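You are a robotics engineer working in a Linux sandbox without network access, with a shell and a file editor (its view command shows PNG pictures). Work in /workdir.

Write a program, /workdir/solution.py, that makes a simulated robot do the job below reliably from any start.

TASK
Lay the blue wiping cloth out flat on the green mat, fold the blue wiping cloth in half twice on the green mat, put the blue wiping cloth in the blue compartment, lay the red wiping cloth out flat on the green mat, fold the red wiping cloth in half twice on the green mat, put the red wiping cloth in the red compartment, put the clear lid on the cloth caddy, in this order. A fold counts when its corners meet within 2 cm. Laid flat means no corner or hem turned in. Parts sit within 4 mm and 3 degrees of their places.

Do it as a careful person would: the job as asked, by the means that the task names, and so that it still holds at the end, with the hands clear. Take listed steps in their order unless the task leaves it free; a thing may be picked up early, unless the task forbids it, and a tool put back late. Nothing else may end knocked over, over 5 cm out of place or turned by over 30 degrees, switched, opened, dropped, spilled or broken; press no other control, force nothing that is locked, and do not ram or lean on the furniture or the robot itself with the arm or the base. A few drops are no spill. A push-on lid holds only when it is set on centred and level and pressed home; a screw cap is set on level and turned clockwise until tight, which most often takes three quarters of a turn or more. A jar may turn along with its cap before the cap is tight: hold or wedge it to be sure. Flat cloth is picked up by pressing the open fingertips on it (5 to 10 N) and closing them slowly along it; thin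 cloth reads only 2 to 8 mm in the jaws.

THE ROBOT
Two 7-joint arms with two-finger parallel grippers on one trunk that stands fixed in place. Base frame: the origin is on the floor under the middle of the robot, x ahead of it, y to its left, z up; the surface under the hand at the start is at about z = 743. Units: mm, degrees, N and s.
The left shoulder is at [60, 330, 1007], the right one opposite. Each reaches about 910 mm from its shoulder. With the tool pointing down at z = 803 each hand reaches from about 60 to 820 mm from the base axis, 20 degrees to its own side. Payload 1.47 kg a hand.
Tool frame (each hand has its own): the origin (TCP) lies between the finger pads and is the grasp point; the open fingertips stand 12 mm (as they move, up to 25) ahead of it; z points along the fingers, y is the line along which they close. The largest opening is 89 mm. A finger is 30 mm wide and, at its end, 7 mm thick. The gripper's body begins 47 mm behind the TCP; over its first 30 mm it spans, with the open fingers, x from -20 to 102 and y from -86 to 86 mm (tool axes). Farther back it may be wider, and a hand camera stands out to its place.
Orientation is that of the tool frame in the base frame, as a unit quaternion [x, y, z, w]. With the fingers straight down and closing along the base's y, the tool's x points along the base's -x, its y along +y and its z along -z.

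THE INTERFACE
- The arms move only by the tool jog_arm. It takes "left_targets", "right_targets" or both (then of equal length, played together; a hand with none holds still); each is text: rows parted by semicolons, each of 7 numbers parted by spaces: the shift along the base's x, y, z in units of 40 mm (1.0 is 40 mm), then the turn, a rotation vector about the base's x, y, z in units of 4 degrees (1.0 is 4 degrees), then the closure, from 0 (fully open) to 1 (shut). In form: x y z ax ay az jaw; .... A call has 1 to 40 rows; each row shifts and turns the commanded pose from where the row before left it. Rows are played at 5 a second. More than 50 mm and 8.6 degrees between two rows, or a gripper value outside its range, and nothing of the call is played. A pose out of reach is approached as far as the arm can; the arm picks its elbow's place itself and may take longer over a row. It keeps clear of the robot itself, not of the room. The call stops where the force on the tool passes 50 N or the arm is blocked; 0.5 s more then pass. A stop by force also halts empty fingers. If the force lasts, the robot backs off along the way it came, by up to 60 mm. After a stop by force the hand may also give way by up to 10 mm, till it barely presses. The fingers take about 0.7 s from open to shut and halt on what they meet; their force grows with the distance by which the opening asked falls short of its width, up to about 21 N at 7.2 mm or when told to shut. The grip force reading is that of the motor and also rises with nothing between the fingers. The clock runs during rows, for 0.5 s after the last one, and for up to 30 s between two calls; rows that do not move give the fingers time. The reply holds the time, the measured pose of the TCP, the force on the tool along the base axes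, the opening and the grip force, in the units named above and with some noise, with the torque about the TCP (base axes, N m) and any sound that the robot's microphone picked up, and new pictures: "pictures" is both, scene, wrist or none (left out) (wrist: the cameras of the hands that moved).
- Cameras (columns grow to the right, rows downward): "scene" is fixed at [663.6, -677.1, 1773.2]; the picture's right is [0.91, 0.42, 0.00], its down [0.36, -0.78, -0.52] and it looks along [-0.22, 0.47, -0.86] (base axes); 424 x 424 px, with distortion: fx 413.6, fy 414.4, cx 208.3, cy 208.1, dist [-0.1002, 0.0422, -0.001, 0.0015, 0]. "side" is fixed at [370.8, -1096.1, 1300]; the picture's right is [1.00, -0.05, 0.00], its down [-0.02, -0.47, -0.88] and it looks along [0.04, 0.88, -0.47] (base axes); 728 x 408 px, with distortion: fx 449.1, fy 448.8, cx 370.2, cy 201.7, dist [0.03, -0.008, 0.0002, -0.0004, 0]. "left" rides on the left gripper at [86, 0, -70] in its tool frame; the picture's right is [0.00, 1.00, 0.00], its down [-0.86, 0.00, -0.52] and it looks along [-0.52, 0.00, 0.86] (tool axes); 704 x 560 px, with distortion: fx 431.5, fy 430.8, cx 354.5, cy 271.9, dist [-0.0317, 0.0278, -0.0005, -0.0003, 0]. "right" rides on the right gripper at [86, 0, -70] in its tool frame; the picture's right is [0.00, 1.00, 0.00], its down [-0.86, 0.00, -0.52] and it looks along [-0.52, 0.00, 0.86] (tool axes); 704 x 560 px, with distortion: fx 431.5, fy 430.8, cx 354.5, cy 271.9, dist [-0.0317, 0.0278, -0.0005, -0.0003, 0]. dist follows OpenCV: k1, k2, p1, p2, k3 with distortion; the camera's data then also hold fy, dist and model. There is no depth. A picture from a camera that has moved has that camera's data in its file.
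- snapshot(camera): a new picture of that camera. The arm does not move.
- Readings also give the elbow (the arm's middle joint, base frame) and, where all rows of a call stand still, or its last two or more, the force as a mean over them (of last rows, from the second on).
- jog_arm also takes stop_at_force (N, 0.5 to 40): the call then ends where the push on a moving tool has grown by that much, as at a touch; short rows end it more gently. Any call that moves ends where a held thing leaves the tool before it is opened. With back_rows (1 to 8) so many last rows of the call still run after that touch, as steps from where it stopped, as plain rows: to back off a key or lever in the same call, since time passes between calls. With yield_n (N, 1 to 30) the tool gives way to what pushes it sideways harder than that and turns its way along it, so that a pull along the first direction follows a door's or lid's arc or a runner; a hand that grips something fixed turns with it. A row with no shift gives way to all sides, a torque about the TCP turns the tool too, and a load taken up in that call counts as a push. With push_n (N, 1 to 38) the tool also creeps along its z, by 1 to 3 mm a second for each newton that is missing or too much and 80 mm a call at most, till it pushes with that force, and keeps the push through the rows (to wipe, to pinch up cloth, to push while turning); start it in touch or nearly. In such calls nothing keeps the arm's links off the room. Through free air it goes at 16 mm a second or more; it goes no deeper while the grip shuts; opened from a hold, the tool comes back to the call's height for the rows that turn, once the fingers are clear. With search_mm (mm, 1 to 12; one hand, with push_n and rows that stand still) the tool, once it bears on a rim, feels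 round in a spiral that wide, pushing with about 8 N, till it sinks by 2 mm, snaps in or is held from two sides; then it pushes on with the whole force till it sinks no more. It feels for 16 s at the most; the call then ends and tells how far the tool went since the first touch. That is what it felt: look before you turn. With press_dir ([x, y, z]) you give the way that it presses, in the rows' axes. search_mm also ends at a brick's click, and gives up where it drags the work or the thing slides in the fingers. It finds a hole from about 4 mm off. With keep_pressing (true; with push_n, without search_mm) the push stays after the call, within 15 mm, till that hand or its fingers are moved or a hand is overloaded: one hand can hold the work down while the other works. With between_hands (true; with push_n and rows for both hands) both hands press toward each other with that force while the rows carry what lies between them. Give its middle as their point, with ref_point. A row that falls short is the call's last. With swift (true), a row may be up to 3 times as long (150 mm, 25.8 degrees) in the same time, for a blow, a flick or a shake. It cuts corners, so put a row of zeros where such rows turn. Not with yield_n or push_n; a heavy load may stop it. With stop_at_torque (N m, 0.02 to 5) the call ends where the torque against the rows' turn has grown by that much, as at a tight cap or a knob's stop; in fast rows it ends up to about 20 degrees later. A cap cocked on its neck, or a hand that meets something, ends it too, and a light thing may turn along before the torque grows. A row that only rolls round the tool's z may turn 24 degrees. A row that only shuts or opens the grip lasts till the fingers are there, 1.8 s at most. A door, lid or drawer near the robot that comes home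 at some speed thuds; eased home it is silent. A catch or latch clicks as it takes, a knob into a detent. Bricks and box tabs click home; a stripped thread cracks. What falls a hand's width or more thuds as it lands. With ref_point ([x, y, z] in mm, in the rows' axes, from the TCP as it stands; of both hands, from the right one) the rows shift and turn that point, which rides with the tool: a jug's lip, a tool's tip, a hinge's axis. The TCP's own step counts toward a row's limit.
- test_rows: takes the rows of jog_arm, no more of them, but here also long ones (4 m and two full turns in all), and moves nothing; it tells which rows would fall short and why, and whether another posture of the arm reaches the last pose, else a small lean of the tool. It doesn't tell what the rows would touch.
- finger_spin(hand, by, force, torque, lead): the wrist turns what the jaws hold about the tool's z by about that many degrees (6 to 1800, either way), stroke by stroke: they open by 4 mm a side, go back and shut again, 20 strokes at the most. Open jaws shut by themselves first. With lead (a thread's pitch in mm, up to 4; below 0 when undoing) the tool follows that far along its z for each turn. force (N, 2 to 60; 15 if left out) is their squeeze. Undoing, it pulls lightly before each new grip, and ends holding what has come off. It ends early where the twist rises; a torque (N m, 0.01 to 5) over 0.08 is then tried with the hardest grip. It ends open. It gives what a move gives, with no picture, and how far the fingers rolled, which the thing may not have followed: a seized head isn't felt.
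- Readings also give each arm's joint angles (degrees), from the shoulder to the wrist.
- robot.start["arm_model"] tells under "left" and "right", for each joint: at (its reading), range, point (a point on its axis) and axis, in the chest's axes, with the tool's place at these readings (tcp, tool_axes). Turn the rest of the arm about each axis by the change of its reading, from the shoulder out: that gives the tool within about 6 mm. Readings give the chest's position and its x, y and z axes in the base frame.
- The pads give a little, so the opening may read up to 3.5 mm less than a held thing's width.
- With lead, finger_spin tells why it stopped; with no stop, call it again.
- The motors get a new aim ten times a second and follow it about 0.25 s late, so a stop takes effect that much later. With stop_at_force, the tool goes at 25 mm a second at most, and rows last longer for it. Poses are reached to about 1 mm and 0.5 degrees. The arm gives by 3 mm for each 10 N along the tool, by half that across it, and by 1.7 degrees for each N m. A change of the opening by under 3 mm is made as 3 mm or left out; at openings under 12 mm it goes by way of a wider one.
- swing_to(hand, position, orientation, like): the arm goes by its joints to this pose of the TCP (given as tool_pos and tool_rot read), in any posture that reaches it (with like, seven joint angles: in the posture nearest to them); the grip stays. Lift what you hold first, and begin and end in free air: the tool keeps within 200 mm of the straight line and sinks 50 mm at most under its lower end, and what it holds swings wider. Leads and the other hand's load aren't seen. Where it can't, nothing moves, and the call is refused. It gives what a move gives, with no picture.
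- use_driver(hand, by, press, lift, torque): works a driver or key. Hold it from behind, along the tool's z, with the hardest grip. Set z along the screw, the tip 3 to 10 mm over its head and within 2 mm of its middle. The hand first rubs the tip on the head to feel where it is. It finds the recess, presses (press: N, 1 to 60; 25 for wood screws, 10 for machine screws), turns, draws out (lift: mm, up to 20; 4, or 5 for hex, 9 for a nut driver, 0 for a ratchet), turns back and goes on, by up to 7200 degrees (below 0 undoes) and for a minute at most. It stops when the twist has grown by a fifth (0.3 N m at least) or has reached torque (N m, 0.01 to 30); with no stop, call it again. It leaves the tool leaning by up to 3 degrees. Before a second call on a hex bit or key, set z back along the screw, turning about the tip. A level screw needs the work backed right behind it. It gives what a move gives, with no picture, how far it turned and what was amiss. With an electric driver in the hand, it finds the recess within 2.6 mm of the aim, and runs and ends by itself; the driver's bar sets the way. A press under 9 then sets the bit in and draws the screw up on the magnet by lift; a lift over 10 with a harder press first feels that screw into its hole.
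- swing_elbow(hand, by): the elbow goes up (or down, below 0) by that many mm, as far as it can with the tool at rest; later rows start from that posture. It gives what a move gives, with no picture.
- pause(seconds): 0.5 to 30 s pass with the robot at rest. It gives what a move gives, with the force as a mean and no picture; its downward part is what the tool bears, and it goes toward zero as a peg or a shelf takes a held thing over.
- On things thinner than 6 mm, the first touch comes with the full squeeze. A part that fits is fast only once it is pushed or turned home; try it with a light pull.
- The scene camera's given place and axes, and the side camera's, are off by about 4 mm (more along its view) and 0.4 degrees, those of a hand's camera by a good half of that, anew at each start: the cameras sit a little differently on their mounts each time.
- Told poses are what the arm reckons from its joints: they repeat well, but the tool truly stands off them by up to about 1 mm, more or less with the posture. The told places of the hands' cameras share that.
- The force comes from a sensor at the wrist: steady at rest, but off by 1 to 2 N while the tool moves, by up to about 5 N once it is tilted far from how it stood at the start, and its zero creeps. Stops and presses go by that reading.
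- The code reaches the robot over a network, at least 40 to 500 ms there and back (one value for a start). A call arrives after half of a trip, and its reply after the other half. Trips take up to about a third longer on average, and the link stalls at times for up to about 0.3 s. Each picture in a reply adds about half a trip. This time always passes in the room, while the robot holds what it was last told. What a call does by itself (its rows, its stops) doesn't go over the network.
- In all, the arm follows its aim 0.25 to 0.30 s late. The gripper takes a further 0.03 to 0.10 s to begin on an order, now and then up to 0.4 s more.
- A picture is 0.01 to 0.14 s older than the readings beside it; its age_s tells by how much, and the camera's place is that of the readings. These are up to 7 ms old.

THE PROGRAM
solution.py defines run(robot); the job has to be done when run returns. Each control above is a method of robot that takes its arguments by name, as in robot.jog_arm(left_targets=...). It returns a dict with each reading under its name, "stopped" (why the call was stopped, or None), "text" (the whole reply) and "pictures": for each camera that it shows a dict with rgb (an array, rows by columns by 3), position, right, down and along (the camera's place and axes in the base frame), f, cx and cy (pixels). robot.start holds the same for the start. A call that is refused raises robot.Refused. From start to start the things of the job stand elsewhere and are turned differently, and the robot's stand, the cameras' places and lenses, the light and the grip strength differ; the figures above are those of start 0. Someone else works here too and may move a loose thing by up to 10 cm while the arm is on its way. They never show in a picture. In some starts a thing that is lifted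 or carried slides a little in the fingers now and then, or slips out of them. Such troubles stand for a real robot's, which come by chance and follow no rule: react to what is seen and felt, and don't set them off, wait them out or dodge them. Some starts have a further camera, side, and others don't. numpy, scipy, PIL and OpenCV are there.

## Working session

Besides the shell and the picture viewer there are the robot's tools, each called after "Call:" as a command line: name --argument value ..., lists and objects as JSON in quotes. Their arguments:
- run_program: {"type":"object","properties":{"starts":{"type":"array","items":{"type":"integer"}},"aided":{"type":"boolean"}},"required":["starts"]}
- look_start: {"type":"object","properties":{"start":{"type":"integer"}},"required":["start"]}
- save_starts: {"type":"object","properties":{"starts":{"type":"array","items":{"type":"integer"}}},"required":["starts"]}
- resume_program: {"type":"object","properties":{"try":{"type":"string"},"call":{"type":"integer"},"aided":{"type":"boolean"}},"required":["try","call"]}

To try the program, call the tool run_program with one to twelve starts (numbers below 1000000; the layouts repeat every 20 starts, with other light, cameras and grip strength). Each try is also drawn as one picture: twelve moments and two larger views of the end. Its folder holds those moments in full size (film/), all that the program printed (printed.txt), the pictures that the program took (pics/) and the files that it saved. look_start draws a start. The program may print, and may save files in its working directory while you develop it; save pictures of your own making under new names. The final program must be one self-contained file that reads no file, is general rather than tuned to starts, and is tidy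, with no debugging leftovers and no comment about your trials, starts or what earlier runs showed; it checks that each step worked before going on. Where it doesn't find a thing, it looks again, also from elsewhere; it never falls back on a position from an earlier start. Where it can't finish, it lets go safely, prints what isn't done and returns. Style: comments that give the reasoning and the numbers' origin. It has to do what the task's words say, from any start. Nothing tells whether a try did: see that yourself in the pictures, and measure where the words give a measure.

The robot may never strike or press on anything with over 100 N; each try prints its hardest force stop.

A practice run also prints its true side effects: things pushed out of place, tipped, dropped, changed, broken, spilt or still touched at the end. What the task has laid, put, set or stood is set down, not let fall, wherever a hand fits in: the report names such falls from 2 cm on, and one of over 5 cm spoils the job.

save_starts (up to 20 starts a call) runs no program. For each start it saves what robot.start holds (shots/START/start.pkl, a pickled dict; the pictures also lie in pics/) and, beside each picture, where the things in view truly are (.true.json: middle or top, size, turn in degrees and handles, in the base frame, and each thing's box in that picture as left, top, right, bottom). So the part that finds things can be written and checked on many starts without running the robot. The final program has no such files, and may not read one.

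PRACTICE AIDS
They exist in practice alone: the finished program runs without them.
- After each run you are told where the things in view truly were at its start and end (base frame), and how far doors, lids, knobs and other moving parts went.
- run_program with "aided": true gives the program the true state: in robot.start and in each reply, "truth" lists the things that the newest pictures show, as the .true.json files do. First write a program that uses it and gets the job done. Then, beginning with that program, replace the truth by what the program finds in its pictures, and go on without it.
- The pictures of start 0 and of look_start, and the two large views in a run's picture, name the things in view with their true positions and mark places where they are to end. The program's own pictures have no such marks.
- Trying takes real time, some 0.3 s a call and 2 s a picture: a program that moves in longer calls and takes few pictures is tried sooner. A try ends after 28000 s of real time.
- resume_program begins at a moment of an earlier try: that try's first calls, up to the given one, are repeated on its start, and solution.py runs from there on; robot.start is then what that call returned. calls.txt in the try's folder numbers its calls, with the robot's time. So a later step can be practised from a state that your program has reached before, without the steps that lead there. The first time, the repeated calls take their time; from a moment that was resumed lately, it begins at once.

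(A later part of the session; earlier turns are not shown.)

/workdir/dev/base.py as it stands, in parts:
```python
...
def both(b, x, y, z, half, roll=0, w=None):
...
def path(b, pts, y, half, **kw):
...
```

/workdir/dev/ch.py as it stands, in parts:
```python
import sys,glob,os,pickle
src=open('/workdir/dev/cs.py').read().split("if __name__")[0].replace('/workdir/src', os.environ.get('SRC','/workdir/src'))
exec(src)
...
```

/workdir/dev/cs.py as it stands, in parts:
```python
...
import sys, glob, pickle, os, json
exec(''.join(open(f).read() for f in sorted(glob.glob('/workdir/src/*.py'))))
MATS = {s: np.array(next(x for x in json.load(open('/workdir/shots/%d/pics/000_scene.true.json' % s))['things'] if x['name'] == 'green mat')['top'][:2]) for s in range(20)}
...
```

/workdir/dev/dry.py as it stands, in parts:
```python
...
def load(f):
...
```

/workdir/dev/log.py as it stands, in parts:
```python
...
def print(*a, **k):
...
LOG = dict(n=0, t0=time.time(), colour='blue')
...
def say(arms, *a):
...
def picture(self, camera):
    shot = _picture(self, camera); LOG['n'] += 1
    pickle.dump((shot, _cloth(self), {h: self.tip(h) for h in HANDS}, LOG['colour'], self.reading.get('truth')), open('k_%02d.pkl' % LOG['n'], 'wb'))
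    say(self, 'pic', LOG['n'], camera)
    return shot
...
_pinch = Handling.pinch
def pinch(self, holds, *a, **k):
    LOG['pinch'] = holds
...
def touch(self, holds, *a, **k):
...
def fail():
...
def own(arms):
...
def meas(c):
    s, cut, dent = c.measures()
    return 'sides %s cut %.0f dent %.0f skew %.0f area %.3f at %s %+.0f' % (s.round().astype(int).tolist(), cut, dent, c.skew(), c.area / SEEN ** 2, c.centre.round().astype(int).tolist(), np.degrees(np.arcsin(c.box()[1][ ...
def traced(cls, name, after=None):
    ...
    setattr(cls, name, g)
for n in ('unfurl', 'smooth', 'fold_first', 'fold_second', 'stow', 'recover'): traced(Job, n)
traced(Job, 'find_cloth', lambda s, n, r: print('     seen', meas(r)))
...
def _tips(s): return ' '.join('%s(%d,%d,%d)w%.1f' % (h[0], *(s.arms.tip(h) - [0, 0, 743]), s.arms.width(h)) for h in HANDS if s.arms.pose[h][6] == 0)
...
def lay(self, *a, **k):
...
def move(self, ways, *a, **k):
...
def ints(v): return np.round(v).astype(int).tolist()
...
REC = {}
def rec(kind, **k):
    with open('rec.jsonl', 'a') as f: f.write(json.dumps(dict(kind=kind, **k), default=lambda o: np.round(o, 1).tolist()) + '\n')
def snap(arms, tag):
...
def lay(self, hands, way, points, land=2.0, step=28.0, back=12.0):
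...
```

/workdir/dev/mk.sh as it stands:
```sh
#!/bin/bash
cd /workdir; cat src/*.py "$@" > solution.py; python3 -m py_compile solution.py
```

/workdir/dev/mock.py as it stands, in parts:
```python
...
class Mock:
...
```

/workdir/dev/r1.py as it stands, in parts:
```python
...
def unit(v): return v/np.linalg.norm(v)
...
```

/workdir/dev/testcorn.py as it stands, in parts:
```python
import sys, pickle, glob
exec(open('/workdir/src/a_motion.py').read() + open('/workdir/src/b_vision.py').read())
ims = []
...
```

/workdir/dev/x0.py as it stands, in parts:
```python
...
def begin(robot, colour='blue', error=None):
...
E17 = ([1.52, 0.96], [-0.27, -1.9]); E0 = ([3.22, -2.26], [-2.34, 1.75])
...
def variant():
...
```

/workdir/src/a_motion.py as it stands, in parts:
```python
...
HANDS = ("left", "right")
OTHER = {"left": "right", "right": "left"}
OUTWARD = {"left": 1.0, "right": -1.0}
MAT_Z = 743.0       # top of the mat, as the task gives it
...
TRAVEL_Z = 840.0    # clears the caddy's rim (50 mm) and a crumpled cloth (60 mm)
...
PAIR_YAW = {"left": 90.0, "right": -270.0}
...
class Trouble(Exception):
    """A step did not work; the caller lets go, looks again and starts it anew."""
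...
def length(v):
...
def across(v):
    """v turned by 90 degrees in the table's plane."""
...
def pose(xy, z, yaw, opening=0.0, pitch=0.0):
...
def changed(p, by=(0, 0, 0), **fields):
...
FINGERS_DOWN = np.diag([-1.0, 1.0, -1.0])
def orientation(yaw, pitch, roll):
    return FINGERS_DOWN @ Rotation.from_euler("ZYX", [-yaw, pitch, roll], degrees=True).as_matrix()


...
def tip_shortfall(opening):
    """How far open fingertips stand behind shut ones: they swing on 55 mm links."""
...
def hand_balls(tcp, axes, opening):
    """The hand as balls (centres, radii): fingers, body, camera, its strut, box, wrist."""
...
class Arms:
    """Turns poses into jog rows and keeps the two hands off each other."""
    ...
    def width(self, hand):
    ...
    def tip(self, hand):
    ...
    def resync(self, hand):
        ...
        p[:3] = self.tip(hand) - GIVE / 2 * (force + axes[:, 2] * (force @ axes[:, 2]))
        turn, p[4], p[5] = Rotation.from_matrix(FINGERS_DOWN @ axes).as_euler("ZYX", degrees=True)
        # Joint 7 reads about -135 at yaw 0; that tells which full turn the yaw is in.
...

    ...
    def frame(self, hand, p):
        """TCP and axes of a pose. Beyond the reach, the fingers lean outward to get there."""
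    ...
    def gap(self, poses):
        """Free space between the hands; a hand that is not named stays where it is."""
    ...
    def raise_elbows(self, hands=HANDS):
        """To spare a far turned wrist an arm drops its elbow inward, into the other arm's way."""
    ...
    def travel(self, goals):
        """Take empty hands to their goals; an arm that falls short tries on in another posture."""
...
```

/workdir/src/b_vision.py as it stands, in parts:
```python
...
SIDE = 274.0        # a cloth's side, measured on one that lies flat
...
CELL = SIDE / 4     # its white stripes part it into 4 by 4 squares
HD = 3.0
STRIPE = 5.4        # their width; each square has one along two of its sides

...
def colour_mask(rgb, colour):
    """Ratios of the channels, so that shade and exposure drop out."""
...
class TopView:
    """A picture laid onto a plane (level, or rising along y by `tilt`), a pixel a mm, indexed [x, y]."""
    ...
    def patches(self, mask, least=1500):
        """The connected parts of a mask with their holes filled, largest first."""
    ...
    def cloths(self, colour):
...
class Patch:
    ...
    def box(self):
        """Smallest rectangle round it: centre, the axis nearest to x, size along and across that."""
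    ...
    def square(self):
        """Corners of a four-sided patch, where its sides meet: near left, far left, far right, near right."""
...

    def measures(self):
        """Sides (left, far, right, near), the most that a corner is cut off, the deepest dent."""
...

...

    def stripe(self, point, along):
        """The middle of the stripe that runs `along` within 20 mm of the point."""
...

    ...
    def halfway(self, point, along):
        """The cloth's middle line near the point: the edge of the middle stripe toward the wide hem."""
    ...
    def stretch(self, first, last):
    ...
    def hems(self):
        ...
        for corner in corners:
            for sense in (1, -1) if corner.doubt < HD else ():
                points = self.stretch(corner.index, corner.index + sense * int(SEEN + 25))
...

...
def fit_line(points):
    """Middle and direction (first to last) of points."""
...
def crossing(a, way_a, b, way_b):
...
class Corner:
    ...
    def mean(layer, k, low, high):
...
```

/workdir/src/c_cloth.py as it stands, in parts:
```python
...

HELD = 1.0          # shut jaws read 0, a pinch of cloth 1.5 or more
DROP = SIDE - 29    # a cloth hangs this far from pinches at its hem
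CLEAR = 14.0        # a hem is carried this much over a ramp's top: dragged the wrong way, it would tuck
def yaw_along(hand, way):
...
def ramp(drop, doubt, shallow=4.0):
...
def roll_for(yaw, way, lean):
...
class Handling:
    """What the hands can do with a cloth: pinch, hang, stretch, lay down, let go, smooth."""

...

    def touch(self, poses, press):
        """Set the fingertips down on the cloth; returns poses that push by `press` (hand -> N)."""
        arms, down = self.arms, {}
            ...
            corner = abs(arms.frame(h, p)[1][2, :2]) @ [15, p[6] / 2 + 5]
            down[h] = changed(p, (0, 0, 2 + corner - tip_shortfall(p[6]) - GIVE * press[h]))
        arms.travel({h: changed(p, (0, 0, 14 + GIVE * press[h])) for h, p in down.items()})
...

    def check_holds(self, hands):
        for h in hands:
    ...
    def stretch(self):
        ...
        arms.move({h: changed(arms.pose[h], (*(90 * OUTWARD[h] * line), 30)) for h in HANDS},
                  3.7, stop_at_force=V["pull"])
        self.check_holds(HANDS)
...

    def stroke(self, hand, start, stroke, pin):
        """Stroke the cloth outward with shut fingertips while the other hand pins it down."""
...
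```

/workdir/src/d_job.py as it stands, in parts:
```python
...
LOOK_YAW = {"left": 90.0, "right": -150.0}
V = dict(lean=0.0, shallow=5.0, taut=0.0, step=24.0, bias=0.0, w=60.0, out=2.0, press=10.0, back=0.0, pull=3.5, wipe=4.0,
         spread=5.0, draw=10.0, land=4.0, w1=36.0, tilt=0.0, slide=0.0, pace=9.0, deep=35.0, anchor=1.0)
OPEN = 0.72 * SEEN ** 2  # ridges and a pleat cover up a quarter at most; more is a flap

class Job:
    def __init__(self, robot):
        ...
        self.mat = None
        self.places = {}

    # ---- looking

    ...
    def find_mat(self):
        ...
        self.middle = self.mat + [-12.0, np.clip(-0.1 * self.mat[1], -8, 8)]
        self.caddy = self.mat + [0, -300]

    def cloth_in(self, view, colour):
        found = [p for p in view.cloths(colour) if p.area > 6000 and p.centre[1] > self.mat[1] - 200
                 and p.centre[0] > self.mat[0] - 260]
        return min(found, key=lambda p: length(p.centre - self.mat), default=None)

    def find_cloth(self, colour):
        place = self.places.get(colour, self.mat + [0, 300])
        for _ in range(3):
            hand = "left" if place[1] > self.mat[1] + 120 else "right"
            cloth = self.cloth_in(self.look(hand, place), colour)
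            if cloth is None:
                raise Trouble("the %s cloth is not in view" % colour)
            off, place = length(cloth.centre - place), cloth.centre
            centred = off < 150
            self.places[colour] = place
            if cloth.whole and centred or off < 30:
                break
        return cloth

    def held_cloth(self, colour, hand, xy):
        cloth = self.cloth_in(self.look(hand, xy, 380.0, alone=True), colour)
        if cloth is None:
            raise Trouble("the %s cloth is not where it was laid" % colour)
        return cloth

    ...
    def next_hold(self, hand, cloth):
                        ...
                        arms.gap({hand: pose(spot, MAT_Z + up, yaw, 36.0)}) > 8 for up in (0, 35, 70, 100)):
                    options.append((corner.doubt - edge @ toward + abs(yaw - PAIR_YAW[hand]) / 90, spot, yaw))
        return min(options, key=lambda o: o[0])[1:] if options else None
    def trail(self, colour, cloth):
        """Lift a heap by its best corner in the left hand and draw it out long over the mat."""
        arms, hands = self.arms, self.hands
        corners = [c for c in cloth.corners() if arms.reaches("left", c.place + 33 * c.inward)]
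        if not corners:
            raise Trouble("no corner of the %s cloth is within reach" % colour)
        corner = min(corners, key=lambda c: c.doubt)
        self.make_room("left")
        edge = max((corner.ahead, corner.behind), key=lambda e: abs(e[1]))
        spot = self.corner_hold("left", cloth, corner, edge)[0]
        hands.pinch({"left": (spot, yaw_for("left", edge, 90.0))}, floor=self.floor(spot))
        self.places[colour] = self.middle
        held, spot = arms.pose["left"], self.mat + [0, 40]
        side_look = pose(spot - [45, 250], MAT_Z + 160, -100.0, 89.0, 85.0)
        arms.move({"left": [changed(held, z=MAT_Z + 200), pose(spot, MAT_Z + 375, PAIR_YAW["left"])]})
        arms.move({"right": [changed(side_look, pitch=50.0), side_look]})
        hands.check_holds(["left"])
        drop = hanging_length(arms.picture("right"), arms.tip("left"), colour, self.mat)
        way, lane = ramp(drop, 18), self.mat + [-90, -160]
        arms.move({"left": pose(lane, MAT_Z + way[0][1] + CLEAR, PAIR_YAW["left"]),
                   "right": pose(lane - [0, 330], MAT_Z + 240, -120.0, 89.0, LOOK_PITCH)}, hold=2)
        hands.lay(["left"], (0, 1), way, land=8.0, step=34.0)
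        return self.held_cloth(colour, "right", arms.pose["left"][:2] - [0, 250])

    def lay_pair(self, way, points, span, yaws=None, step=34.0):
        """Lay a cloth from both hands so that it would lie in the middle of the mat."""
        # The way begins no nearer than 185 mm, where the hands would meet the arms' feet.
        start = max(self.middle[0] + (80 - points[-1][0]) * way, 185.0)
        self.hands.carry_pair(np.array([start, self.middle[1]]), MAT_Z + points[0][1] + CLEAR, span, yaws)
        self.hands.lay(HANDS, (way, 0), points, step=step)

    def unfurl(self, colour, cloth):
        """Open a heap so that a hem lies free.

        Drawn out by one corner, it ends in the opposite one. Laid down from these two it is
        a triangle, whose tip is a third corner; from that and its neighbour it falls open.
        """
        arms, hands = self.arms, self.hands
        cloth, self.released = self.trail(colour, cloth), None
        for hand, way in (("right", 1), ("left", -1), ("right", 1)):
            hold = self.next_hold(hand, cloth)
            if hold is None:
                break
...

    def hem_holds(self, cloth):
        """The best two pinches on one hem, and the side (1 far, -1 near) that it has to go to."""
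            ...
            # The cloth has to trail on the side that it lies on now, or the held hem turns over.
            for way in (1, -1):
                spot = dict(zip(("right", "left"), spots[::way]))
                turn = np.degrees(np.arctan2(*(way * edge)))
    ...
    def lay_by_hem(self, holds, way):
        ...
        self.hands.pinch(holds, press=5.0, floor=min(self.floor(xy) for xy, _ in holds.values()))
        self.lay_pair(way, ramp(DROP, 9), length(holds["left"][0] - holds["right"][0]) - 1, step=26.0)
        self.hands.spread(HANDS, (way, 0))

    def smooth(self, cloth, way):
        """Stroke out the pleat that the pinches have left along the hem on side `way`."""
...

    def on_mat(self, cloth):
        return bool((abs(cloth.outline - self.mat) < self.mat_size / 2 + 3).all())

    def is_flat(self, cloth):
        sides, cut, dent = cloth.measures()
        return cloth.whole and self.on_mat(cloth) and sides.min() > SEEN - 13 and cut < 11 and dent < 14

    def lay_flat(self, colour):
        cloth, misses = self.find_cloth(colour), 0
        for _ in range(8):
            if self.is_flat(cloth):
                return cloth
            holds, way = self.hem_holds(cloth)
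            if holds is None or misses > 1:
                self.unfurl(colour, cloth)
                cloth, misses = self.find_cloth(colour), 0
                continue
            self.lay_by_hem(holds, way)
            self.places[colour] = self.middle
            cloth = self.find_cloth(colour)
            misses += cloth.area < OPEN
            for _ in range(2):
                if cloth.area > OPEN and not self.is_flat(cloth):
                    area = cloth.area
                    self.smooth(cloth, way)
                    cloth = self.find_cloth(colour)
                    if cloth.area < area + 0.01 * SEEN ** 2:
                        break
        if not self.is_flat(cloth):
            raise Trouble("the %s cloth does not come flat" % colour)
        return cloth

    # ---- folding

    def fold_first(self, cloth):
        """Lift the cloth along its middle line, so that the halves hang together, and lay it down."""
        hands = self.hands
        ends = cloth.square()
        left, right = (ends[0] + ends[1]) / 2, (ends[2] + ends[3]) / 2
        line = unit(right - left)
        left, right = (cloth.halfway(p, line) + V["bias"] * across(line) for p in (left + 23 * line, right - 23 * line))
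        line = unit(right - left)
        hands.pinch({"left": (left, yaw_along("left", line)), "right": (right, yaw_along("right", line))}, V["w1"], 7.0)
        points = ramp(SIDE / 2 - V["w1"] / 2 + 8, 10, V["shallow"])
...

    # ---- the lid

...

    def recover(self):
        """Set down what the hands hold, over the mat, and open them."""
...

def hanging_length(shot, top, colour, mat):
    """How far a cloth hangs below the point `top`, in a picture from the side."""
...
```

```bash
cd /workdir; python3 - <<'E'
p='src/b_vision.py'; s=open(p).read()
s=s.replace("HD = 3.0\n","").replace("corner.doubt < HD","corner.doubt < 4")
a=s.index('    def measures(self):'); b=s.index('    def stripe(self')
s=s[:a]+'''    def tips(self):
        """The same corners as they lie: a slack side draws its corner in from where the sides meet."""
        nearest = [np.linalg.norm(self.outline - end, axis=1).argmin() for end in self.square()]
        return np.array([crossing(*fit_line(self.stretch(i + 6, i + 30)), *fit_line(self.stretch(i - 6, i - 30)))
                         for i in nearest])

    def sides(self):
        """Left, far, right and near side, from tip to tip."""
        tips = self.tips()
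        return np.linalg.norm(np.roll(tips, -1, 0) - tips, axis=1)

    def skew(self):
        """How far it is sheared from one side to the other; its diagonals differ by 1.41 times that."""
        tips = self.tips()
        return (length(tips[0] - tips[2]) - length(tips[1] - tips[3])) / np.sqrt(2)

    def flaws(self):
        """The most that a corner is cut off, and the deepest dent in a side."""
        ends = self.square()
        cut = max(np.linalg.norm(self.outline - end, axis=1).min() for end in ends)
        depth = np.min([abs((self.outline - end) @ across(unit(side)))
                        for end, side in zip(ends, np.roll(ends, -1, 0) - ends)], 0)
        return float(cut), float(depth.max())

'''+s[b:]
open(p,'w').write(s)

p='src/c_cloth.py'; s=open(p).read()
s=s.replace("DROP = SIDE - 29    # a cloth hangs this far from pinches at its hem","DROP = SIDE - 45    # a cloth hangs this far from pinches at its hem")
s=s.replace("HELD = 1.0          # shut jaws read 0, a pinch of cloth 1.5 or more","HELD = 1.0          # shut jaws read 0, a pinch of cloth 1.5 or more\nDOUBLE = 3.5        # one layer reads 3.2 at most, two read 3.7 or more")
s=s.replace("pinch, hang, stretch, lay down, let go, smooth.","pinch, hang, stretch, lay down, let go.")
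a=s.index('    def pinch('); b=s.index('    def check_holds')
s=s[:a]+'''    def closing(self, p, pace):
        """Poses that shut the fingers by `pace` mm a row, with their tips at one height.

        Openings under 12 mm go by way of a wider one, so the steps end at 13. The slight
        turns keep the rows at their pace: a row that only shuts waits for the fingers.
        """
        along = orientation(*p[3:6])[:, 2]
        widths = [*np.linspace(p[6], 13, int(p[6] / pace)), 0, 0, 0]
        return [changed(p, (tip_shortfall(w) - tip_shortfall(p[6])) * along, opening=w, yaw=p[3] + 0.6 * (k % 2))
                for k, w in enumerate(widths, 1)]

    def pinch(self, holds, opening=36.0, press=4.0, floor=MAT_Z, pace=9.0):
        """Press the open fingertips on the cloth, close them along it, and lift a little.

        A narrow, light pinch takes the top layer alone; by a fold, a firm one takes both.
        """
        poses = {h: pose(xy, floor, yaw, opening) for h, (xy, yaw) in holds.items()}
        ways = {h: self.closing(p, pace) for h, p in self.touch(poses, press).items()}
        self.arms.move({h: way + [changed(way[-1], (0, 0, up)) for up in (8, 20)] for h, way in ways.items()})
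        self.check_holds(holds)

    def scoop(self, hand, edge, inward, yaw):
        """Take all layers of a fold: one fingertip stands on the stack, the other sweeps the fold up to it."""
        # The outer finger starts 8 mm off the cloth, and the roll brings it down to the mat.
        opening = V["deep"] + 8
        p = changed(pose(edge + (opening / 2 - 8) * inward, MAT_Z + 2, yaw, opening), roll=roll_for(yaw, -inward, V["sroll"]))
        p = self.touch({hand: p}, V["spress"])[hand]
        jaw = orientation(*p[3:6])[:, 1]
        jaw *= np.sign(jaw[:2] @ inward)
        self.arms.move({hand: [changed(q, (opening - q[6]) / 2 * jaw) for q in self.closing(p, 6.0)]})
        self.check_holds([hand])

'''+s[b:]
s=s.replace('''returns poses that push by `press` (hand -> N).''','''returns poses that push by `press`.''').replace("press[h]","press")
s=s[:s.index('    def stroke(')].rstrip()+'\n'
s=s.replace('stop_at_force=V["pull"]','stop_at_force=3.5')
open(p,'w').write(s)

p='src/d_job.py'; s=open(p).read()
a=s.index('V = dict('); b=s.index('OPEN = ')
s=s[:a]+'''V = dict(spread=5.0, draw=8.0, back=0.0, hstep=40.0, lean1=35.0, land1=12.0, taut1=3.0, w=38.0, lean=30.0, land=14.0, tail=60.0,
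         zb=24.0, up=12.0, taut=0.0, shallow=3.0, deep=35.0, sroll=6.0, spress=4.0, slack=9.0, skew=8.0, pitch=-20.0)
'''+s[b:]
s=s.replace('''        self.places = {}
''','''        self.places = {}
        self.hint = (np.zeros(2), 0.0)  # a place, and the doubt that each mm away from it adds to a corner
''')
a=s.index('    def cloth_in('); b=s.index('    def held_cloth(')
s=s[:a]+'''    def cloth_in(self, view, colour):
        """The cloth on the table; the caddy's floors and things beyond the table have its colour too."""
        found = [p for p in view.cloths(colour) if p.area > 6000 and p.centre[1] > self.mat[1] - 200
                 and p.centre[0] > self.mat[0] - 260 and length(p.centre - self.mat) < 560]
        return min(found, key=lambda p: length(p.centre - self.mat), default=None)

    def find_cloth(self, colour, height=420.0):
        """Look where the cloth was last seen or laid, then all over the table."""
        search = self.mat + np.array([(0, 300), (0, 0), (200, 300), (0, 480), (220, 0)])
        for place in [self.places.get(colour, search[0]), *search]:
            for _ in range(3):
                hand = "left" if place[1] > self.mat[1] + 120 else "right"
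                cloth = self.cloth_in(self.look(hand, place, height), colour)
                if cloth is None:
                    break
                off, place = length(cloth.centre - place), cloth.centre
                self.places[colour] = place
                if cloth.whole and off < 150 or off < 30:
                    break
            if cloth is not None:
                return cloth
        raise Trouble("the %s cloth is not in view" % colour)

'''+s[b:]
s=s.replace('''                    options.append((corner.doubt - edge @ toward + abs(yaw - PAIR_YAW[hand]) / 90, spot, yaw))''','''                    doubt = corner.doubt + FAR * length(held - corner.place)
                    options.append((doubt - edge @ toward / 2 + abs(yaw - PAIR_YAW[hand]) / 180, spot, yaw))''')
s=s.replace('''OPEN = 0.72''','''FAR = -0.012             # a hanging cloth ends in a corner: each mm from the hold lessens a bend's doubt
OPEN = 0.72''')
s=s.replace('''        corner = min(corners, key=lambda c: c.doubt)
''','''        corner = min(corners, key=lambda c: c.doubt + self.hint[1] * length(c.place - self.hint[0]))
''')
s=s.replace('''        hands.lay(["left"], (0, 1), way, land=8.0, step=34.0)
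        return self.held_cloth(colour, "right", arms.pose["left"][:2] - [0, 250])
''','''        hands.lay(["left"], (0, 1), way, land=8.0, step=34.0)
        self.hint = (arms.pose["left"][:2].copy(), FAR)
        self.places[colour] = self.hint[0] - [0, drop / 2]
        return drop
''')
s=s.replace('''"""Lift a heap by its best corner in the left hand and draw it out long over the mat."""''','''"""Lift a heap by its best corner and draw it out long over the mat; returns how far it hung."""''')
s=s.replace('''    def lay_pair(self, way, points, span, yaws=None, step=34.0):''','''    def lay_pair(self, way, points, span, yaws=None, step=34.0, back=12.0):''').replace("self.hands.lay(HANDS, (way, 0), points, step=step)","self.hands.lay(HANDS, (way, 0), points, step=step, back=back)\n        self.hint = (np.array([self.arms.pose['left'][0], self.middle[1]]), 0.0)")
a=s.index('        arms, hands = self.arms, self.hands\n        cloth, self.released'); b=s.index('    def hem_holds(')
s=s[:a]+'''        arms, hands = self.arms, self.hands
        # From a corner it hangs by 280 mm or more; else the next lift goes by the tip that trails now.
        if self.trail(colour, cloth) < 268:
            return hands.let_go(["left"])
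        cloth, self.released = self.held_cloth(colour, "right", arms.pose["left"][:2] - [0, 250]), None
        # Pinches at the ends of an edge are 200 to 250 apart, those across the cloth 240 to 370.
        for hand, way, edge in (("right", 1, 238), ("left", -1, 255), ("right", 1, 255)):
            if not self.take_corner(hand, colour, cloth):
                break
            span = hands.stretch()
            print("span %.0f" % span)
            if span < 150:
                raise Trouble("the hands hold the cloth too near together")
            self.lay_pair(way, ramp(172, 24) if span > edge else ramp(DROP, 16), span, PAIR_YAW)
            self.places[colour] = self.middle
            if span <= edge:
                break
            free = OTHER[hand]
            self.released = arms.pose[free][:2]
            hands.let_go([free])
            arms.raise_elbows([hand])
            cloth = self.held_cloth(colour, free, self.middle + [-20 * way, 40 * OUTWARD[free]])
        hands.let_go([h for h in HANDS if arms.pose[h][6] == 0])

    def take_corner(self, hand, colour, cloth):
        """Pinch one layer at the best free corner; a miss or a double pinch is tried anew."""
        arms, press = self.arms, 4.0
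        for tries_left in (2, 1, 0):
            hold = self.next_hold(hand, cloth)
            if hold is None:
                break
            try:
                self.hands.pinch({hand: hold}, press=press, floor=self.floor(hold[0]))
                if arms.width(hand) < DOUBLE or not tries_left:
                    return True
                # The pinch has raised the upper layer from the lower one, which a lighter one leaves lying.
                press = 2.5
                arms.move({hand: changed(arms.pose[hand], (*(25 * unit(hold[0] - cloth.centre)), -8))})
                self.hands.let_go([hand])
            except Trouble:
                if arms.pose[hand][6] > 0 or arms.width(hand) >= HELD:
                    raise
                press = 8.0
            cloth = self.held_cloth(colour, hand, hold[0] + 0.2 * (hold[0] - arms.pose[OTHER[hand]][:2]))
        return False

'''+s[b:]
s=s.replace("def hem_holds(self, cloth):","def hem_holds(self, cloth, ways=(1, -1)):").replace("            for way in (1, -1):\n                spot = dict","            for way in ways:\n                spot = dict")
s=s.replace('''ramp(DROP, 9), length(holds["left"][0] - holds["right"][0]) - 1, step=26.0)''','''ramp(DROP - 3, 14), length(holds["left"][0] - holds["right"][0]) - 1, step=V["hstep"], back=V["back"])''')
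a=s.index('    def smooth('); b=s.index('    def on_mat(')
s=s[:a]+s[b:]
a=s.index('    def is_flat('); b=s.index('    # ---- the lid')
s=s[:a]+'''    def is_flat(self, cloth):
        """Nothing turned in; and so little slack or shear that the first fold will meet."""
        if not (cloth.whole and self.on_mat(cloth) and cloth.area > OPEN and abs(cloth.box()[1][1]) < 0.3):
            return False
        sides, (cut, dent) = cloth.sides(), cloth.flaws()
        return (cut < 11 and dent < 14 and sides.max() > SIDE - 10
                and np.ptp(sides) < V["slack"] and abs(cloth.skew()) < V["skew"])

    def lay_flat(self, colour, ways=(1, -1)):
        cloth, misses = self.find_cloth(colour), 0
        for _ in range(14):
            if self.is_flat(cloth):
                return cloth
            holds, way = self.hem_holds(cloth, ways)
            if holds is None or misses > 1:
                self.unfurl(colour, cloth)
                cloth, misses = self.find_cloth(colour), 0
            else:
                self.lay_by_hem(holds, way)
                self.places[colour] = self.middle
                cloth = self.find_cloth(colour)
                misses += cloth.area < OPEN
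            ways = (1, -1)
        raise Trouble("the %s cloth does not come flat" % colour)

    # ---- folding

    def fold_first(self, cloth):
        """Lift the cloth along its middle line, so that the halves hang together, and lay it down."""
        hands, ends = self.hands, cloth.square()
        left, right = (ends[0] + ends[1]) / 2, (ends[2] + ends[3]) / 2
        line = unit(right - left)
        left, right = (cloth.halfway(p, line) for p in (left + 23 * line, right - 23 * line))
        line = unit(right - left)
        hands.pinch({"left": (left, yaw_along("left", line)), "right": (right, yaw_along("right", line))}, press=7.0)
        points = ramp(SIDE / 2 - 10, 10, 3.0)
        end = np.clip(500, self.mat[0] - 25, self.mat[0] + 55)
        hands.carry_pair(np.array([end - points[-1][0], self.middle[1]]), MAT_Z + points[0][1] + CLEAR,
                         length(right - left) + V["taut1"], lean=V["lean1"])
        hands.lay(HANDS, (1, 0), points, land=V["land1"], step=24.0, back=0.0)
        hands.slip_off(HANDS, (1, 0))
        return np.array([end - 50, self.middle[1]])

    def take_ridge(self, strip):
        """Hold a strip across its middle; returns the hands at its far and its near side.

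        Only by the crease does a pinch take both layers. It raises them into a ridge, and the
        other hand takes that in the air. The hands lean apart to find room so close together.
        """
        arms, ends = self.arms, strip.square()
        crease, hems = (ends[1] + ends[2]) / 2, (ends[0] + ends[3]) / 2
        line = unit(crease - hems)
        crease, hems = (strip.halfway(p, line) for p in (crease - 29 * line, hems + 27 * line))
        line = unit(crease - hems)
        crease, hems = crease + 11 * line, hems - 3 * line
        # The far side goes to the hand whose shoulder is nearer.
        far, near = HANDS if self.mat[1] > 20 else HANDS[::-1]
        ridge = pose(hems, MAT_Z + V["zb"], yaw_along(near, -line), 60.0, V["pitch"])
        arms.travel({near: changed(ridge, (*(-90 * line), 56)), far: pose(crease, TRAVEL_Z, yaw_along(far, line), V["w"])})
        self.hands.pinch({far: (crease, yaw_along(far, line))}, V["w"], 10.0, MAT_Z + 1, pace=6.0)
        arms.shift([far], (0, 0, V["up"]), pitch=V["pitch"])
        arms.move({near: [changed(ridge, (*(-10 * line), 46)), ridge]}, 25.0)
        for lower in (0, 7, 14):
            shut = [changed(ridge, (0, 0, -lower), opening=w, yaw=ridge[3] + 0.6 * (k % 2))
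                    for k, w in enumerate((60, 45, 30, 20, 13, 0, 0, 0))]
            arms.move({near: shut}, 20.0)
            print("     ridge", lower, arms.width(far), arms.width(near))
            if arms.width(near) > DOUBLE:
                break
        self.hands.check_holds(HANDS)
        return far, near

    def fold_second(self, strip):
        """The same across the strip, laid toward the caddy."""
        arms, hands = self.arms, self.hands
        far, near = self.take_ridge(strip)
        span = length((arms.pose[far] - arms.pose[near])[:2]) + V["taut"]
        points = ramp(SIDE / 2 - V["w"] / 2 - 5, 12, V["shallow"])
        # A last, low stretch draws the bottom layer straight.
        points += [(points[-1][0] + 0.7 * V["tail"], 20.0), (points[-1][0] + V["tail"], V["land"])]
        end = np.array([arms.pose[far][0] - span / 2, self.mat[1] - 45])
        top, ways = MAT_Z + points[0][1] + CLEAR - arms.pose[near][2], {}
        for h, side in ((far, 1), (near, -1)):
            yaw = yaw_along(h, (side, 0))
            start = pose(end + [side * span / 2, points[-1][0]], arms.pose[h][2] + top, yaw, 0.0, V["pitch"])
            ways[h] = [changed(arms.pose[h], z=start[2]), changed(start, roll=roll_for(yaw, (0, -1), V["lean"]))]
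        arms.move(ways, 32.0, hold=3)
        hands.check_holds(HANDS)
        self.draw_packet(ways, points)
        hands.slip_off(HANDS, (0, -1))
        arms.move({far: changed(arms.pose[far], (60, 0, 30)), near: changed(arms.pose[near], (-60, 0, 30))})
        return end + [0, 55]

    def draw_packet(self, ways, points):
        self.arms.move({h: [changed(way[-1], (0, -u, z - points[0][1] - CLEAR)) for u, z in points] for h, way in ways.items()}, 24.0)
        self.hands.check_holds(HANDS)

    # ---- stowing

    def find_compartment(self, colour):
        """Centre and axis of a compartment's coloured floor, and a view of it from straight above."""
        for shift, height in (((0, 0), 330), ((0, 0), 480), ((0, -120), 480)):
            place = self.caddy[:2] + [-90 if colour == "blue" else 90, 0] + shift
            for _ in range(3):
                view = self.look("right", place, height)
                floors = [p for p in view.patches(colour_mask(view.rgb, colour), 22000) if p.area < 36000
                          and length(p.centre - place) < 200]
                if not floors:
                    break
                centre, axis, _ = floors[0].box()
                if height == 330 and length(centre - place) < 25:
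                    return centre, axis, view
                place, height = centre, 330
        raise Trouble("the %s compartment is not in view" % colour)

    def carry_in(self, packet, centre, axis):
        """Take the packet by its last fold and draw it over the rim into the compartment."""
        arms, hands, ends = self.arms, self.hands, packet.square()
        back, line = (ends[2] + ends[3]) / 2, unit(ends[2] - ends[3])
        hands.scoop("right", back, across(line), yaw_along("right", line))
        print("     scoop", arms.width("right"))
        tail = length((ends[0] + ends[1]) / 2 - back) - V["deep"]
        inward = -across(axis)
        wall, end = centre - 88 * inward, tail + 18
        way = [pose(wall + u * inward, MAT_Z + z, yaw_along("right", axis)) for u, z in
               ((-55, tail + 35), (0, tail + 12), (0.4 * tail, 46 + 0.35 * tail), (0.8 * tail, 60),
                (end - 10, 42), (end, 24), (end, 11))]
        arms.move({"right": [changed(arms.pose["right"], z=way[0][2]), way[0]]}, 30.0, hold=1)
        hands.check_holds(["right"])
        arms.move({"right": way[1:]}, 16.0)
        hands.check_holds(["right"])
        arms.move({"right": [changed(way[-1], (*(u * inward), up), opening=20.0)
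                             for u, up in ((1, 0), (3, 1), (12, 6), (14, 30), (10, 110))]})

    def take_back(self, colour, spot):
        """Draw a cloth out of the caddy, onto the mat."""
        self.hands.pinch({"right": (spot, -180.0)}, 44.0, 7.0, MAT_Z + 6)
        self.arms.shift(["right"], z=MAT_Z + 330)
        self.places[colour] = self.middle
        self.set_down()

'''+s[b:]
a=s.index('    def recover(self):'); b=s.index('def hanging_length')
s=s[:a]+'''    # ---- when a step fails

    def set_down(self):
        """Set down what the hands hold, over the mat, and open them."""
        arms = self.arms
        holding = [h for h in HANDS if arms.pose[h][6] == 0 and arms.width(h) >= HELD]
        for h in set(HANDS) - set(holding):
            if arms.pose[h][2] < TRAVEL_Z - 15:
                self.hands.let_go([h])
            arms.travel({h: self.aside(h)})
        if holding:
            here = np.mean([arms.pose[h][:3] for h in holding], 0)
            # Going down on a slope draws the cloth out long instead of heaping it up.
            shift = self.middle - here[:2]
            shift += unit(shift) * np.clip(here[2] - MAT_Z + 70 - length(shift), 0, 120)
            arms.move({h: changed(arms.pose[h], (*shift, 0), z=MAT_Z + 14, roll=0.0) for h in holding}, 30.0)
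            self.hands.let_go(holding)
            self.hint = (here[:2] + shift, FAR)

    def recover(self):
        """Get the hands free; where the way to the mat is barred, they go straight down and open."""
        arms = self.arms
        for step in (self.set_down, arms.raise_elbows, self.set_down):
            try:
                step()
            except Trouble:
                fail()
                continue
            if step == self.set_down:
                return
        for h in HANDS:
            try:
                if arms.pose[h][6] == 0 and arms.width(h) >= HELD:
                    arms.move({h: changed(arms.pose[h], z=MAT_Z + 14)}, 20.0, stop_at_force=6.0)
                self.hands.let_go([h])
            except Trouble:
                fail()


'''+s[b:]
s=s.replace("self.caddy = self.mat + [0, -300]","self.caddy = self.mat + [0, -300]")
open(p,'w').write(s)

p='dev/log.py'; s=open(p).read()
s=s.replace("""    s, cut, dent = c.measures()
""","""    s, (cut, dent) = c.sides(), c.flaws()
""").replace("for n in ('unfurl', 'smooth', 'fold_first', 'fold_second', 'stow', 'recover')","for n in ('unfurl', 'fold_first', 'fold_second', 'carry_in', 'take_back', 'recover')")
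s+='''
_dp = Job.draw_packet
def draw_packet(self, ways, points):
    say(self.arms, '   hang', _tips(self)); snap(self.arms, 'hang'); REC['pinch'] = LOG['pinch']; REC['F'] = LOG['F']
    _dp(self, ways, points); say(self.arms, '   laid', _tips(self)); snap(self.arms, 'laid')
Job.draw_packet = draw_packet
def layers(arms):
    "corners by rising height, about their mean"
    k = own(arms); k = k[np.argsort(k[:, 2], kind='stable')]
    return ints(k - k.mean(0))
'''
open(p,'w').write(s)
E
cat > dev/x5.py <<'E'
def run(robot):
    job, arms, hands = begin(robot, error=E17); variant()
    try:
        cloth = job.find_cloth('blue'); k0 = own(arms)
        job.fold_second(cloth)
        c = top(job, 'end', xy=job.mat + [-35, 10]); print(meas(c))
        if V.get('stow'):
            centre, axis, view = job.find_compartment('blue')
            job.carry_in(c, centre, axis); top(job, 'stowed', xy=centre)
    except Exception: fail()
E
echo "lean=45, land=14, stow=1" > dev/queue.txt
DEV="dev/log.py dev/x0.py dev/x5.py" python3 dev/dry.py "run(job.robot)" runs/028_start17/k_10.pkl; tail -20 /tmp/dry/log.txt | cut -c1-200
```

```text
uns/028_start17/k_10.pkl ok 0s
 38s pic 3 right 349,-44,2 588,16,3 629,216,1 362,229,1 0.93
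 38s end SPREAD 382 [[41, 200, -2], [13, 273, -1]] 349,-44,2 588,16,3 629,216,1 362,229,1 0.93
sides [277, 256, 272, 277] cut 22 dent 17 skew -25 area 0.922 at [486, 93] -1
clock 08:38:57
  4s pic 1 right 388,-51,6 385,-51,1 384,222,1 384,221,3 0.5
VARIANT lean=45, land=14, stow=1
SHORT {'left': ([429, 475, 900, 0, 0, 0, 40], [454, 723, 787, 0, 0, 0, 40], [0, 0, 0, 0, 0, 0, -135])} [[76, 498, 1252], [51, -340, 1304]]
 14s pic 2 right 388,-51,6 385,-51,1 384,222,1 384,221,3 0.5
     seen sides [135, 275, 137, 269] cut 5 dent 4 skew -5 area 0.480 at [454, 89] +0
 14s >> fold_second 388,-51,6 385,-51,1 384,222,1 384,221,3 0.5
     pinch l [504, 90] y181 w2.0 F [(6.9614176340230705, 1.6)]
     ridge 0 2.0 2.0
     ridge 7 2.0 2.0
     ridge 14 2.0 2.0
 41s    hang l(504,294,159)w2.0 r(409,294,139)w2.0 388,-51,6 385,-51,1 384,222,1 384,221,3 0.5
 44s    laid l(504,50,34)w2.0 r(409,50,14)w2.0 388,-51,6 385,-51,1 384,222,1 384,221,3 0.5
  File "<string>", line 794, in slip_off
  File "<string>", line 94, in move
  File "<string>", line 213, in move
Trouble: the hands would touch each other
```

```bash
cd /workdir; cat > /tmp/g.py <<'E'
import glob,sys
sys.path.insert(0,'/workdir/dev'); from mock import Mock
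exec(''.join(open(f).read() for f in sorted(glob.glob('/workdir/src/*.py'))))
a=Arms(Mock())
for pitch in (-20,-24):
 for span in (85,90,95):
  print(pitch,span,[[round(a.gap({'left':changed(pose((504,50),757+dz,180,w,pitch),roll=roll_for(180,(0,-1),lean)),'right':changed(pose((504-span,50),757,0,w,pitch),roll=roll_for(0,(0,-1),lean))})) for w in (0,18) for dz in (4,20)] for lean in (0,30,45)])
for lean in (15,30,45,55):
    c,r=hand_balls(*a.frame('left',changed(pose((504,50),757,180,0,-20),roll=roll_for(180,(0,-1),lean))),18)
    print(lean,[(int(x[1]-50-q),int(x[2]-q-743)) for x,q in zip(c,r) if x[2]-q<743+60])
E
python3 /tmp/g.py
```

```text
-20 85 [[23, 25, 23, 25], [12, 15, 12, 15], [-3, 1, -3, 1]]
-20 90 [[28, 30, 28, 30], [17, 19, 17, 19], [2, 5, 2, 5]]
-20 95 [[33, 35, 33, 35], [22, 24, 22, 24], [7, 10, 7, 10]]
-24 85 [[41, 43, 41, 43], [28, 30, 28, 30], [6, 10, 6, 10]]
-24 90 [[46, 47, 46, 47], [33, 35, 33, 35], [11, 15, 11, 15]]
-24 95 [[51, 52, 51, 52], [38, 40, 38, 40], [16, 19, 16, 19]]
15 [(-38, 9), (-9, 16), (-68, 43), (-8, 58), (-85, 54), (-48, 54)]
30 [(-41, 3), (-15, 17), (-81, 29), (-27, 59), (-106, 40), (-73, 45)]
45 [(-43, -1), (-21, 18), (-89, 15), (-44, 56), (-121, 23), (-90, 52), (-93, 33)]
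55 [(-43, -4), (-24, 18), (-91, 8), (-52, 54), (-127, 15), (-99, 48), (-168, 53), (-103, 33)]
```

```bash
cd /workdir; python3 - <<'E'
p='src/a_motion.py'; s=open(p).read()
s=s.replace('''    return FINGERS_DOWN @ Rotation.from_euler("ZYX", [-yaw, pitch, roll], degrees=True).as_matrix()''','''    """The roll is about a level line and the pitch about the jaws' own axis, so a held ridge stays level."""
    return FINGERS_DOWN @ Rotation.from_euler("ZXY", [-yaw, roll, pitch], degrees=True).as_matrix()''')
s=s.replace('''turn, p[4], p[5] = Rotation.from_matrix(FINGERS_DOWN @ axes).as_euler("ZYX", degrees=True)''','''turn, p[5], p[4] = Rotation.from_matrix(FINGERS_DOWN @ axes).as_euler("ZXY", degrees=True)''')
open(p,'w').write(s)
E
python3 /tmp/g.py; rm /tmp/dry/log.txt
DEV="dev/log.py dev/x0.py dev/x5.py" python3 dev/dry.py "run(job.robot)" runs/028_start17/k_10.pkl; tail -8 /tmp/dry/log.txt | cut -c1-200
printf "lean=45, land=14, stow=1\nlean=30, land=12\nlean=45, land=14, w=30, zb=21, up=9\n" > dev/queue.txt; dev/mk.sh dev/log.py dev/x0.py dev/x5.py
```

```text
-20 85 [[23, 25, 23, 25], [23, 25, 23, 25], [16, 19, 16, 19]]
-20 90 [[28, 30, 28, 30], [28, 30, 28, 30], [21, 24, 21, 24]]
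-20 95 [[33, 35, 33, 35], [33, 35, 33, 35], [26, 29, 26, 29]]
-24 85 [[41, 43, 41, 43], [41, 43, 41, 43], [30, 34, 30, 34]]
-24 90 [[46, 47, 46, 47], [46, 47, 46, 47], [35, 38, 35, 38]]
-24 95 [[51, 52, 51, 52], [51, 52, 51, 52], [40, 43, 40, 43]]
15 [(-38, 8), (-9, 16), (-67, 42), (-7, 58), (-84, 54), (-39, 55)]
30 [(-41, 3), (-15, 18), (-79, 28), (-25, 59), (-103, 39), (-55, 49)]
45 [(-42, -1), (-20, 19), (-85, 17), (-39, 59), (-115, 27), (-83, 56), (-66, 49)]
55 [(-42, -2), (-22, 19), (-87, 13), (-46, 58), (-120, 22), (-91, 54), (-70, 57)]
uns/028_start17/k_10.pkl ok 0s
sides [135, 275, 146, 222] cut 26 dent 24 skew 24 area 0.459 at [457, 94] +0
 55s pic 4 right 388,-51,6 385,-51,1 384,222,1 384,221,3 0.5
 56s pic 5 right 388,-51,6 385,-51,1 384,222,1 384,221,3 0.5
 57s pic 6 right 388,-51,6 385,-51,1 384,222,1 384,221,3 0.5
Traceback (most recent call last):
  File "<string>", line 177, in run
  File "<string>", line 1194, in find_compartment
Trouble: the blue compartment is not in view
```

```bash
cd /workdir; DEV="dev/log.py dev/x0.py" python3 dev/dry.py "job.carry_in(cloth, job.mat+[-95,-305], np.array([1.,0])); job.take_back('blue', job.mat+[-95,-305]); job.recover()" runs/028_start17/k_11.pkl; python3 - <<'E'
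import glob,pickle
exec(''.join(open(f).read() for f in sorted(glob.glob('/workdir/src/*.py'))))
import json
for f in sorted(glob.glob('/workdir/runs/02[78]_*/rec.jsonl')):
    for l in open(f):
        r=json.loads(l)
        if r['kind']=='stow':
            shot,t,tips,col,T=pickle.load(open(f.replace('rec.jsonl','k_%02d.pkl'%(r['pic']-1)),'rb'))
            v=TopView(shot,r['place']); print(col,[(p.area,p.box()[2].round()) for p in v.patches(colour_mask(v.rgb,col),15000)])
E
```

```text
uns/028_start17/k_11.pkl ok 38s
blue [(29276.0, array([171., 170.]))]
blue [(28916.0, array([170., 170.]))]
red [(29051.0, array([170., 170.]))]
blue [(29235.0, array([170., 170.]))]
blue [(29250.0, array([170., 171.]))]
```

Call:
resume_program --try "028_start17" --call 57 --aided true

```text
start 17: the program ran to its end; ended at 212 s after 31 calls; force stops 0; side effects: none; picture: runs/044_start17/film.png
truly, at the start (base frame, mm): blue wiping cloth middle [405.0, 321.0, 760.0], its own corners [[373.0, 414.0, 741.0], [381.0, 323.0, 741.0], [357.0, 247.0, 753.0], [505.0, 359.0, 742.0]], 28% lying open; green mat top [489.0, 95.0, 743.0], turned -90.0 degrees; blue compartment top [394.0, -210.0, 744.0], turned -90.0 degrees; red wiping cloth middle [690.0, 369.0, 758.0], its own corners [[601.0, 394.0, 756.0], [668.0, 355.0, 741.0], [662.0, 307.0, 744.0], [713.0, 466.0, 741.0]], 24% lying open; red compartment top [575.0, -210.0, 744.0], turned -90.0 degrees; clear lid middle [540.0, -446.0, 758.0], turned 99.0 degrees; cloth caddy middle [484.0, -210.0, 765.0], turned -90.0 degrees
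truly, at the end (base frame, mm): blue wiping cloth middle [395.0, -200.0, 748.0], its own corners [[333.0, -136.0, 745.0], [333.0, -127.0, 747.0], [340.0, -125.0, 749.0], [341.0, -130.0, 751.0]], 26% lying open; green mat top [489.0, 95.0, 743.0], turned -90.0 degrees; blue compartment top [394.0, -210.0, 744.0], turned -90.0 degrees; red wiping cloth middle [690.0, 369.0, 758.0], its own corners [[601.0, 394.0, 756.0], [668.0, 355.0, 741.0], [662.0, 307.0, 744.0], [713.0, 466.0, 741.0]], 24% lying open; red compartment top [575.0, -210.0, 744.0], turned -90.0 degrees; clear lid middle [540.0, -446.0, 758.0], turned 99.0 degrees; cloth caddy middle [484.0, -210.0, 765.0], turned -90.0 degrees
```

Call:
resume_program --try "028_start17" --call 57 --aided true

```text
start 17: the program ran to its end; ended at 188 s after 19 calls; force stops 0; side effects: none; picture: runs/045_start17/film.png
truly, at the start (base frame, mm): blue wiping cloth middle [405.0, 321.0, 760.0], its own corners [[373.0, 414.0, 741.0], [381.0, 323.0, 741.0], [357.0, 247.0, 753.0], [505.0, 359.0, 742.0]], 28% lying open; green mat top [489.0, 95.0, 743.0], turned -90.0 degrees; blue compartment top [394.0, -210.0, 744.0], turned -90.0 degrees; red wiping cloth middle [690.0, 369.0, 758.0], its own corners [[601.0, 394.0, 756.0], [668.0, 355.0, 741.0], [662.0, 307.0, 744.0], [713.0, 466.0, 741.0]], 24% lying open; red compartment top [575.0, -210.0, 744.0], turned -90.0 degrees; clear lid middle [540.0, -446.0, 758.0], turned 99.0 degrees; cloth caddy middle [484.0, -210.0, 765.0], turned -90.0 degrees
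truly, at the end (base frame, mm): blue wiping cloth middle [458.0, 100.0, 748.0], its own corners [[405.0, 161.0, 744.0], [397.0, 175.0, 744.0], [400.0, 176.0, 745.0], [397.0, 169.0, 749.0]], 26% lying open; green mat top [489.0, 95.0, 743.0], turned -90.0 degrees; blue compartment top [394.0, -210.0, 744.0], turned -90.0 degrees; red wiping cloth middle [690.0, 369.0, 758.0], its own corners [[601.0, 394.0, 756.0], [668.0, 355.0, 741.0], [662.0, 307.0, 744.0], [713.0, 466.0, 741.0]], 24% lying open; red compartment top [575.0, -210.0, 744.0], turned -90.0 degrees; clear lid middle [540.0, -446.0, 758.0], turned 99.0 degrees; cloth caddy middle [484.0, -210.0, 765.0], turned -90.0 degrees
```

Call:
resume_program --try "028_start17" --call 57 --aided true

```text
start 17: the program ran to its end; ended at 188 s after 19 calls; force stops 0; side effects: none; picture: runs/046_start17/film.png
truly, at the start (base frame, mm): blue wiping cloth middle [405.0, 321.0, 760.0], its own corners [[373.0, 414.0, 741.0], [381.0, 323.0, 741.0], [357.0, 247.0, 753.0], [505.0, 359.0, 742.0]], 28% lying open; green mat top [489.0, 95.0, 743.0], turned -90.0 degrees; blue compartment top [394.0, -210.0, 744.0], turned -90.0 degrees; red wiping cloth middle [690.0, 369.0, 758.0], its own corners [[601.0, 394.0, 756.0], [668.0, 355.0, 741.0], [662.0, 307.0, 744.0], [713.0, 466.0, 741.0]], 24% lying open; red compartment top [575.0, -210.0, 744.0], turned -90.0 degrees; clear lid middle [540.0, -446.0, 758.0], turned 99.0 degrees; cloth caddy middle [484.0, -210.0, 765.0], turned -90.0 degrees
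truly, at the end (base frame, mm): blue wiping cloth middle [456.0, 103.0, 749.0], its own corners [[398.0, 160.0, 744.0], [395.0, 176.0, 744.0], [397.0, 177.0, 746.0], [395.0, 169.0, 749.0]], 26% lying open; green mat top [489.0, 95.0, 743.0], turned -90.0 degrees; blue compartment top [394.0, -210.0, 744.0], turned -90.0 degrees; red wiping cloth middle [690.0, 369.0, 758.0], its own corners [[601.0, 394.0, 756.0], [668.0, 355.0, 741.0], [662.0, 307.0, 744.0], [713.0, 466.0, 741.0]], 24% lying open; red compartment top [575.0, -210.0, 744.0], turned -90.0 degrees; clear lid middle [540.0, -446.0, 758.0], turned 99.0 degrees; cloth caddy middle [484.0, -210.0, 765.0], turned -90.0 degrees
```

```bash
cd /workdir; python3 dev/cat.py 044 045 046
```

```text
VARIANT lean=45, land=14, stow=1
147s >> fold_second 388,-51,6 385,-51,1 384,222,1 384,221,3 0.5
     pinch l [504, 88] y181 w4.8 F [(7.8, 1.2)]
     ridge 0 4.8 5.1
169s    hang l(503,293,144)w4.4 r(409,294,140)w5.1 399,291,24 392,300,19 398,304,18 399,319,30 0.09
172s    laid l(502,48,19)w4.4 r(408,51,15)w5.1 394,155,1 397,173,1 400,175,3 399,167,6 0.25
187s end SPREAD 20 [[-4, -1, -2], [-5, -12, -5]] 394,156,1 397,174,1 401,175,3 399,168,6 0.27
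sides [139, 140, 138, 144] cut 6 dent 4 skew -6 area 0.255 at [461, 100] -4
190s >> carry_in 394,156,1 397,174,1 401,175,3 399,168,6 0.27
     scoop 6.5
211s stowed SPREAD 14 [[-1, 5, -2], [0, -9, -2]] 333,-136,2 333,-127,4 340,-125,6 341,-130,8 0.26
VARIANT lean=30, land=12
147s >> fold_second 388,-51,6 385,-51,1 384,222,1 384,221,3 0.5
     pinch l [504, 88] y181 w3.7 F [(7.9, 1.2)]
     ridge 0 4.1 5.1
169s    hang l(503,293,144)w3.7 r(408,294,139)w4.8 410,289,19 402,298,13 407,302,13 406,314,24 0.09
172s    laid l(503,49,16)w3.7 r(408,51,13)w5.1 405,159,1 397,173,1 400,174,2 396,166,6 0.23
188s end SPREAD 16 [[-3, -1, -1], [8, -8, -5]] 405,161,1 397,175,1 400,176,2 397,169,6 0.26
sides [137, 138, 139, 144] cut 6 dent 4 skew -6 area 0.251 at [461, 101] -4
VARIANT lean=45, land=14, w=30, zb=21, up=9
147s >> fold_second 388,-51,6 385,-51,1 384,222,1 384,221,3 0.5
     pinch l [504, 88] y181 w4.8 F [(7.4, 1.9)]
     ridge 0 4.8 4.8
169s    hang l(503,297,147)w4.8 r(408,299,143)w4.8 397,298,27 392,305,21 398,313,20 399,323,32 0.09
172s    laid l(503,48,18)w4.8 r(408,50,14)w4.8 398,159,1 394,174,1 397,176,3 395,167,6 0.25
187s end SPREAD 17 [[-2, -1, -2], [3, -9, -5]] 398,160,1 395,176,1 397,177,3 395,169,6 0.26
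sides [138, 140, 139, 145] cut 6 dent 4 skew -8 area 0.253 at [460, 103] -2
```

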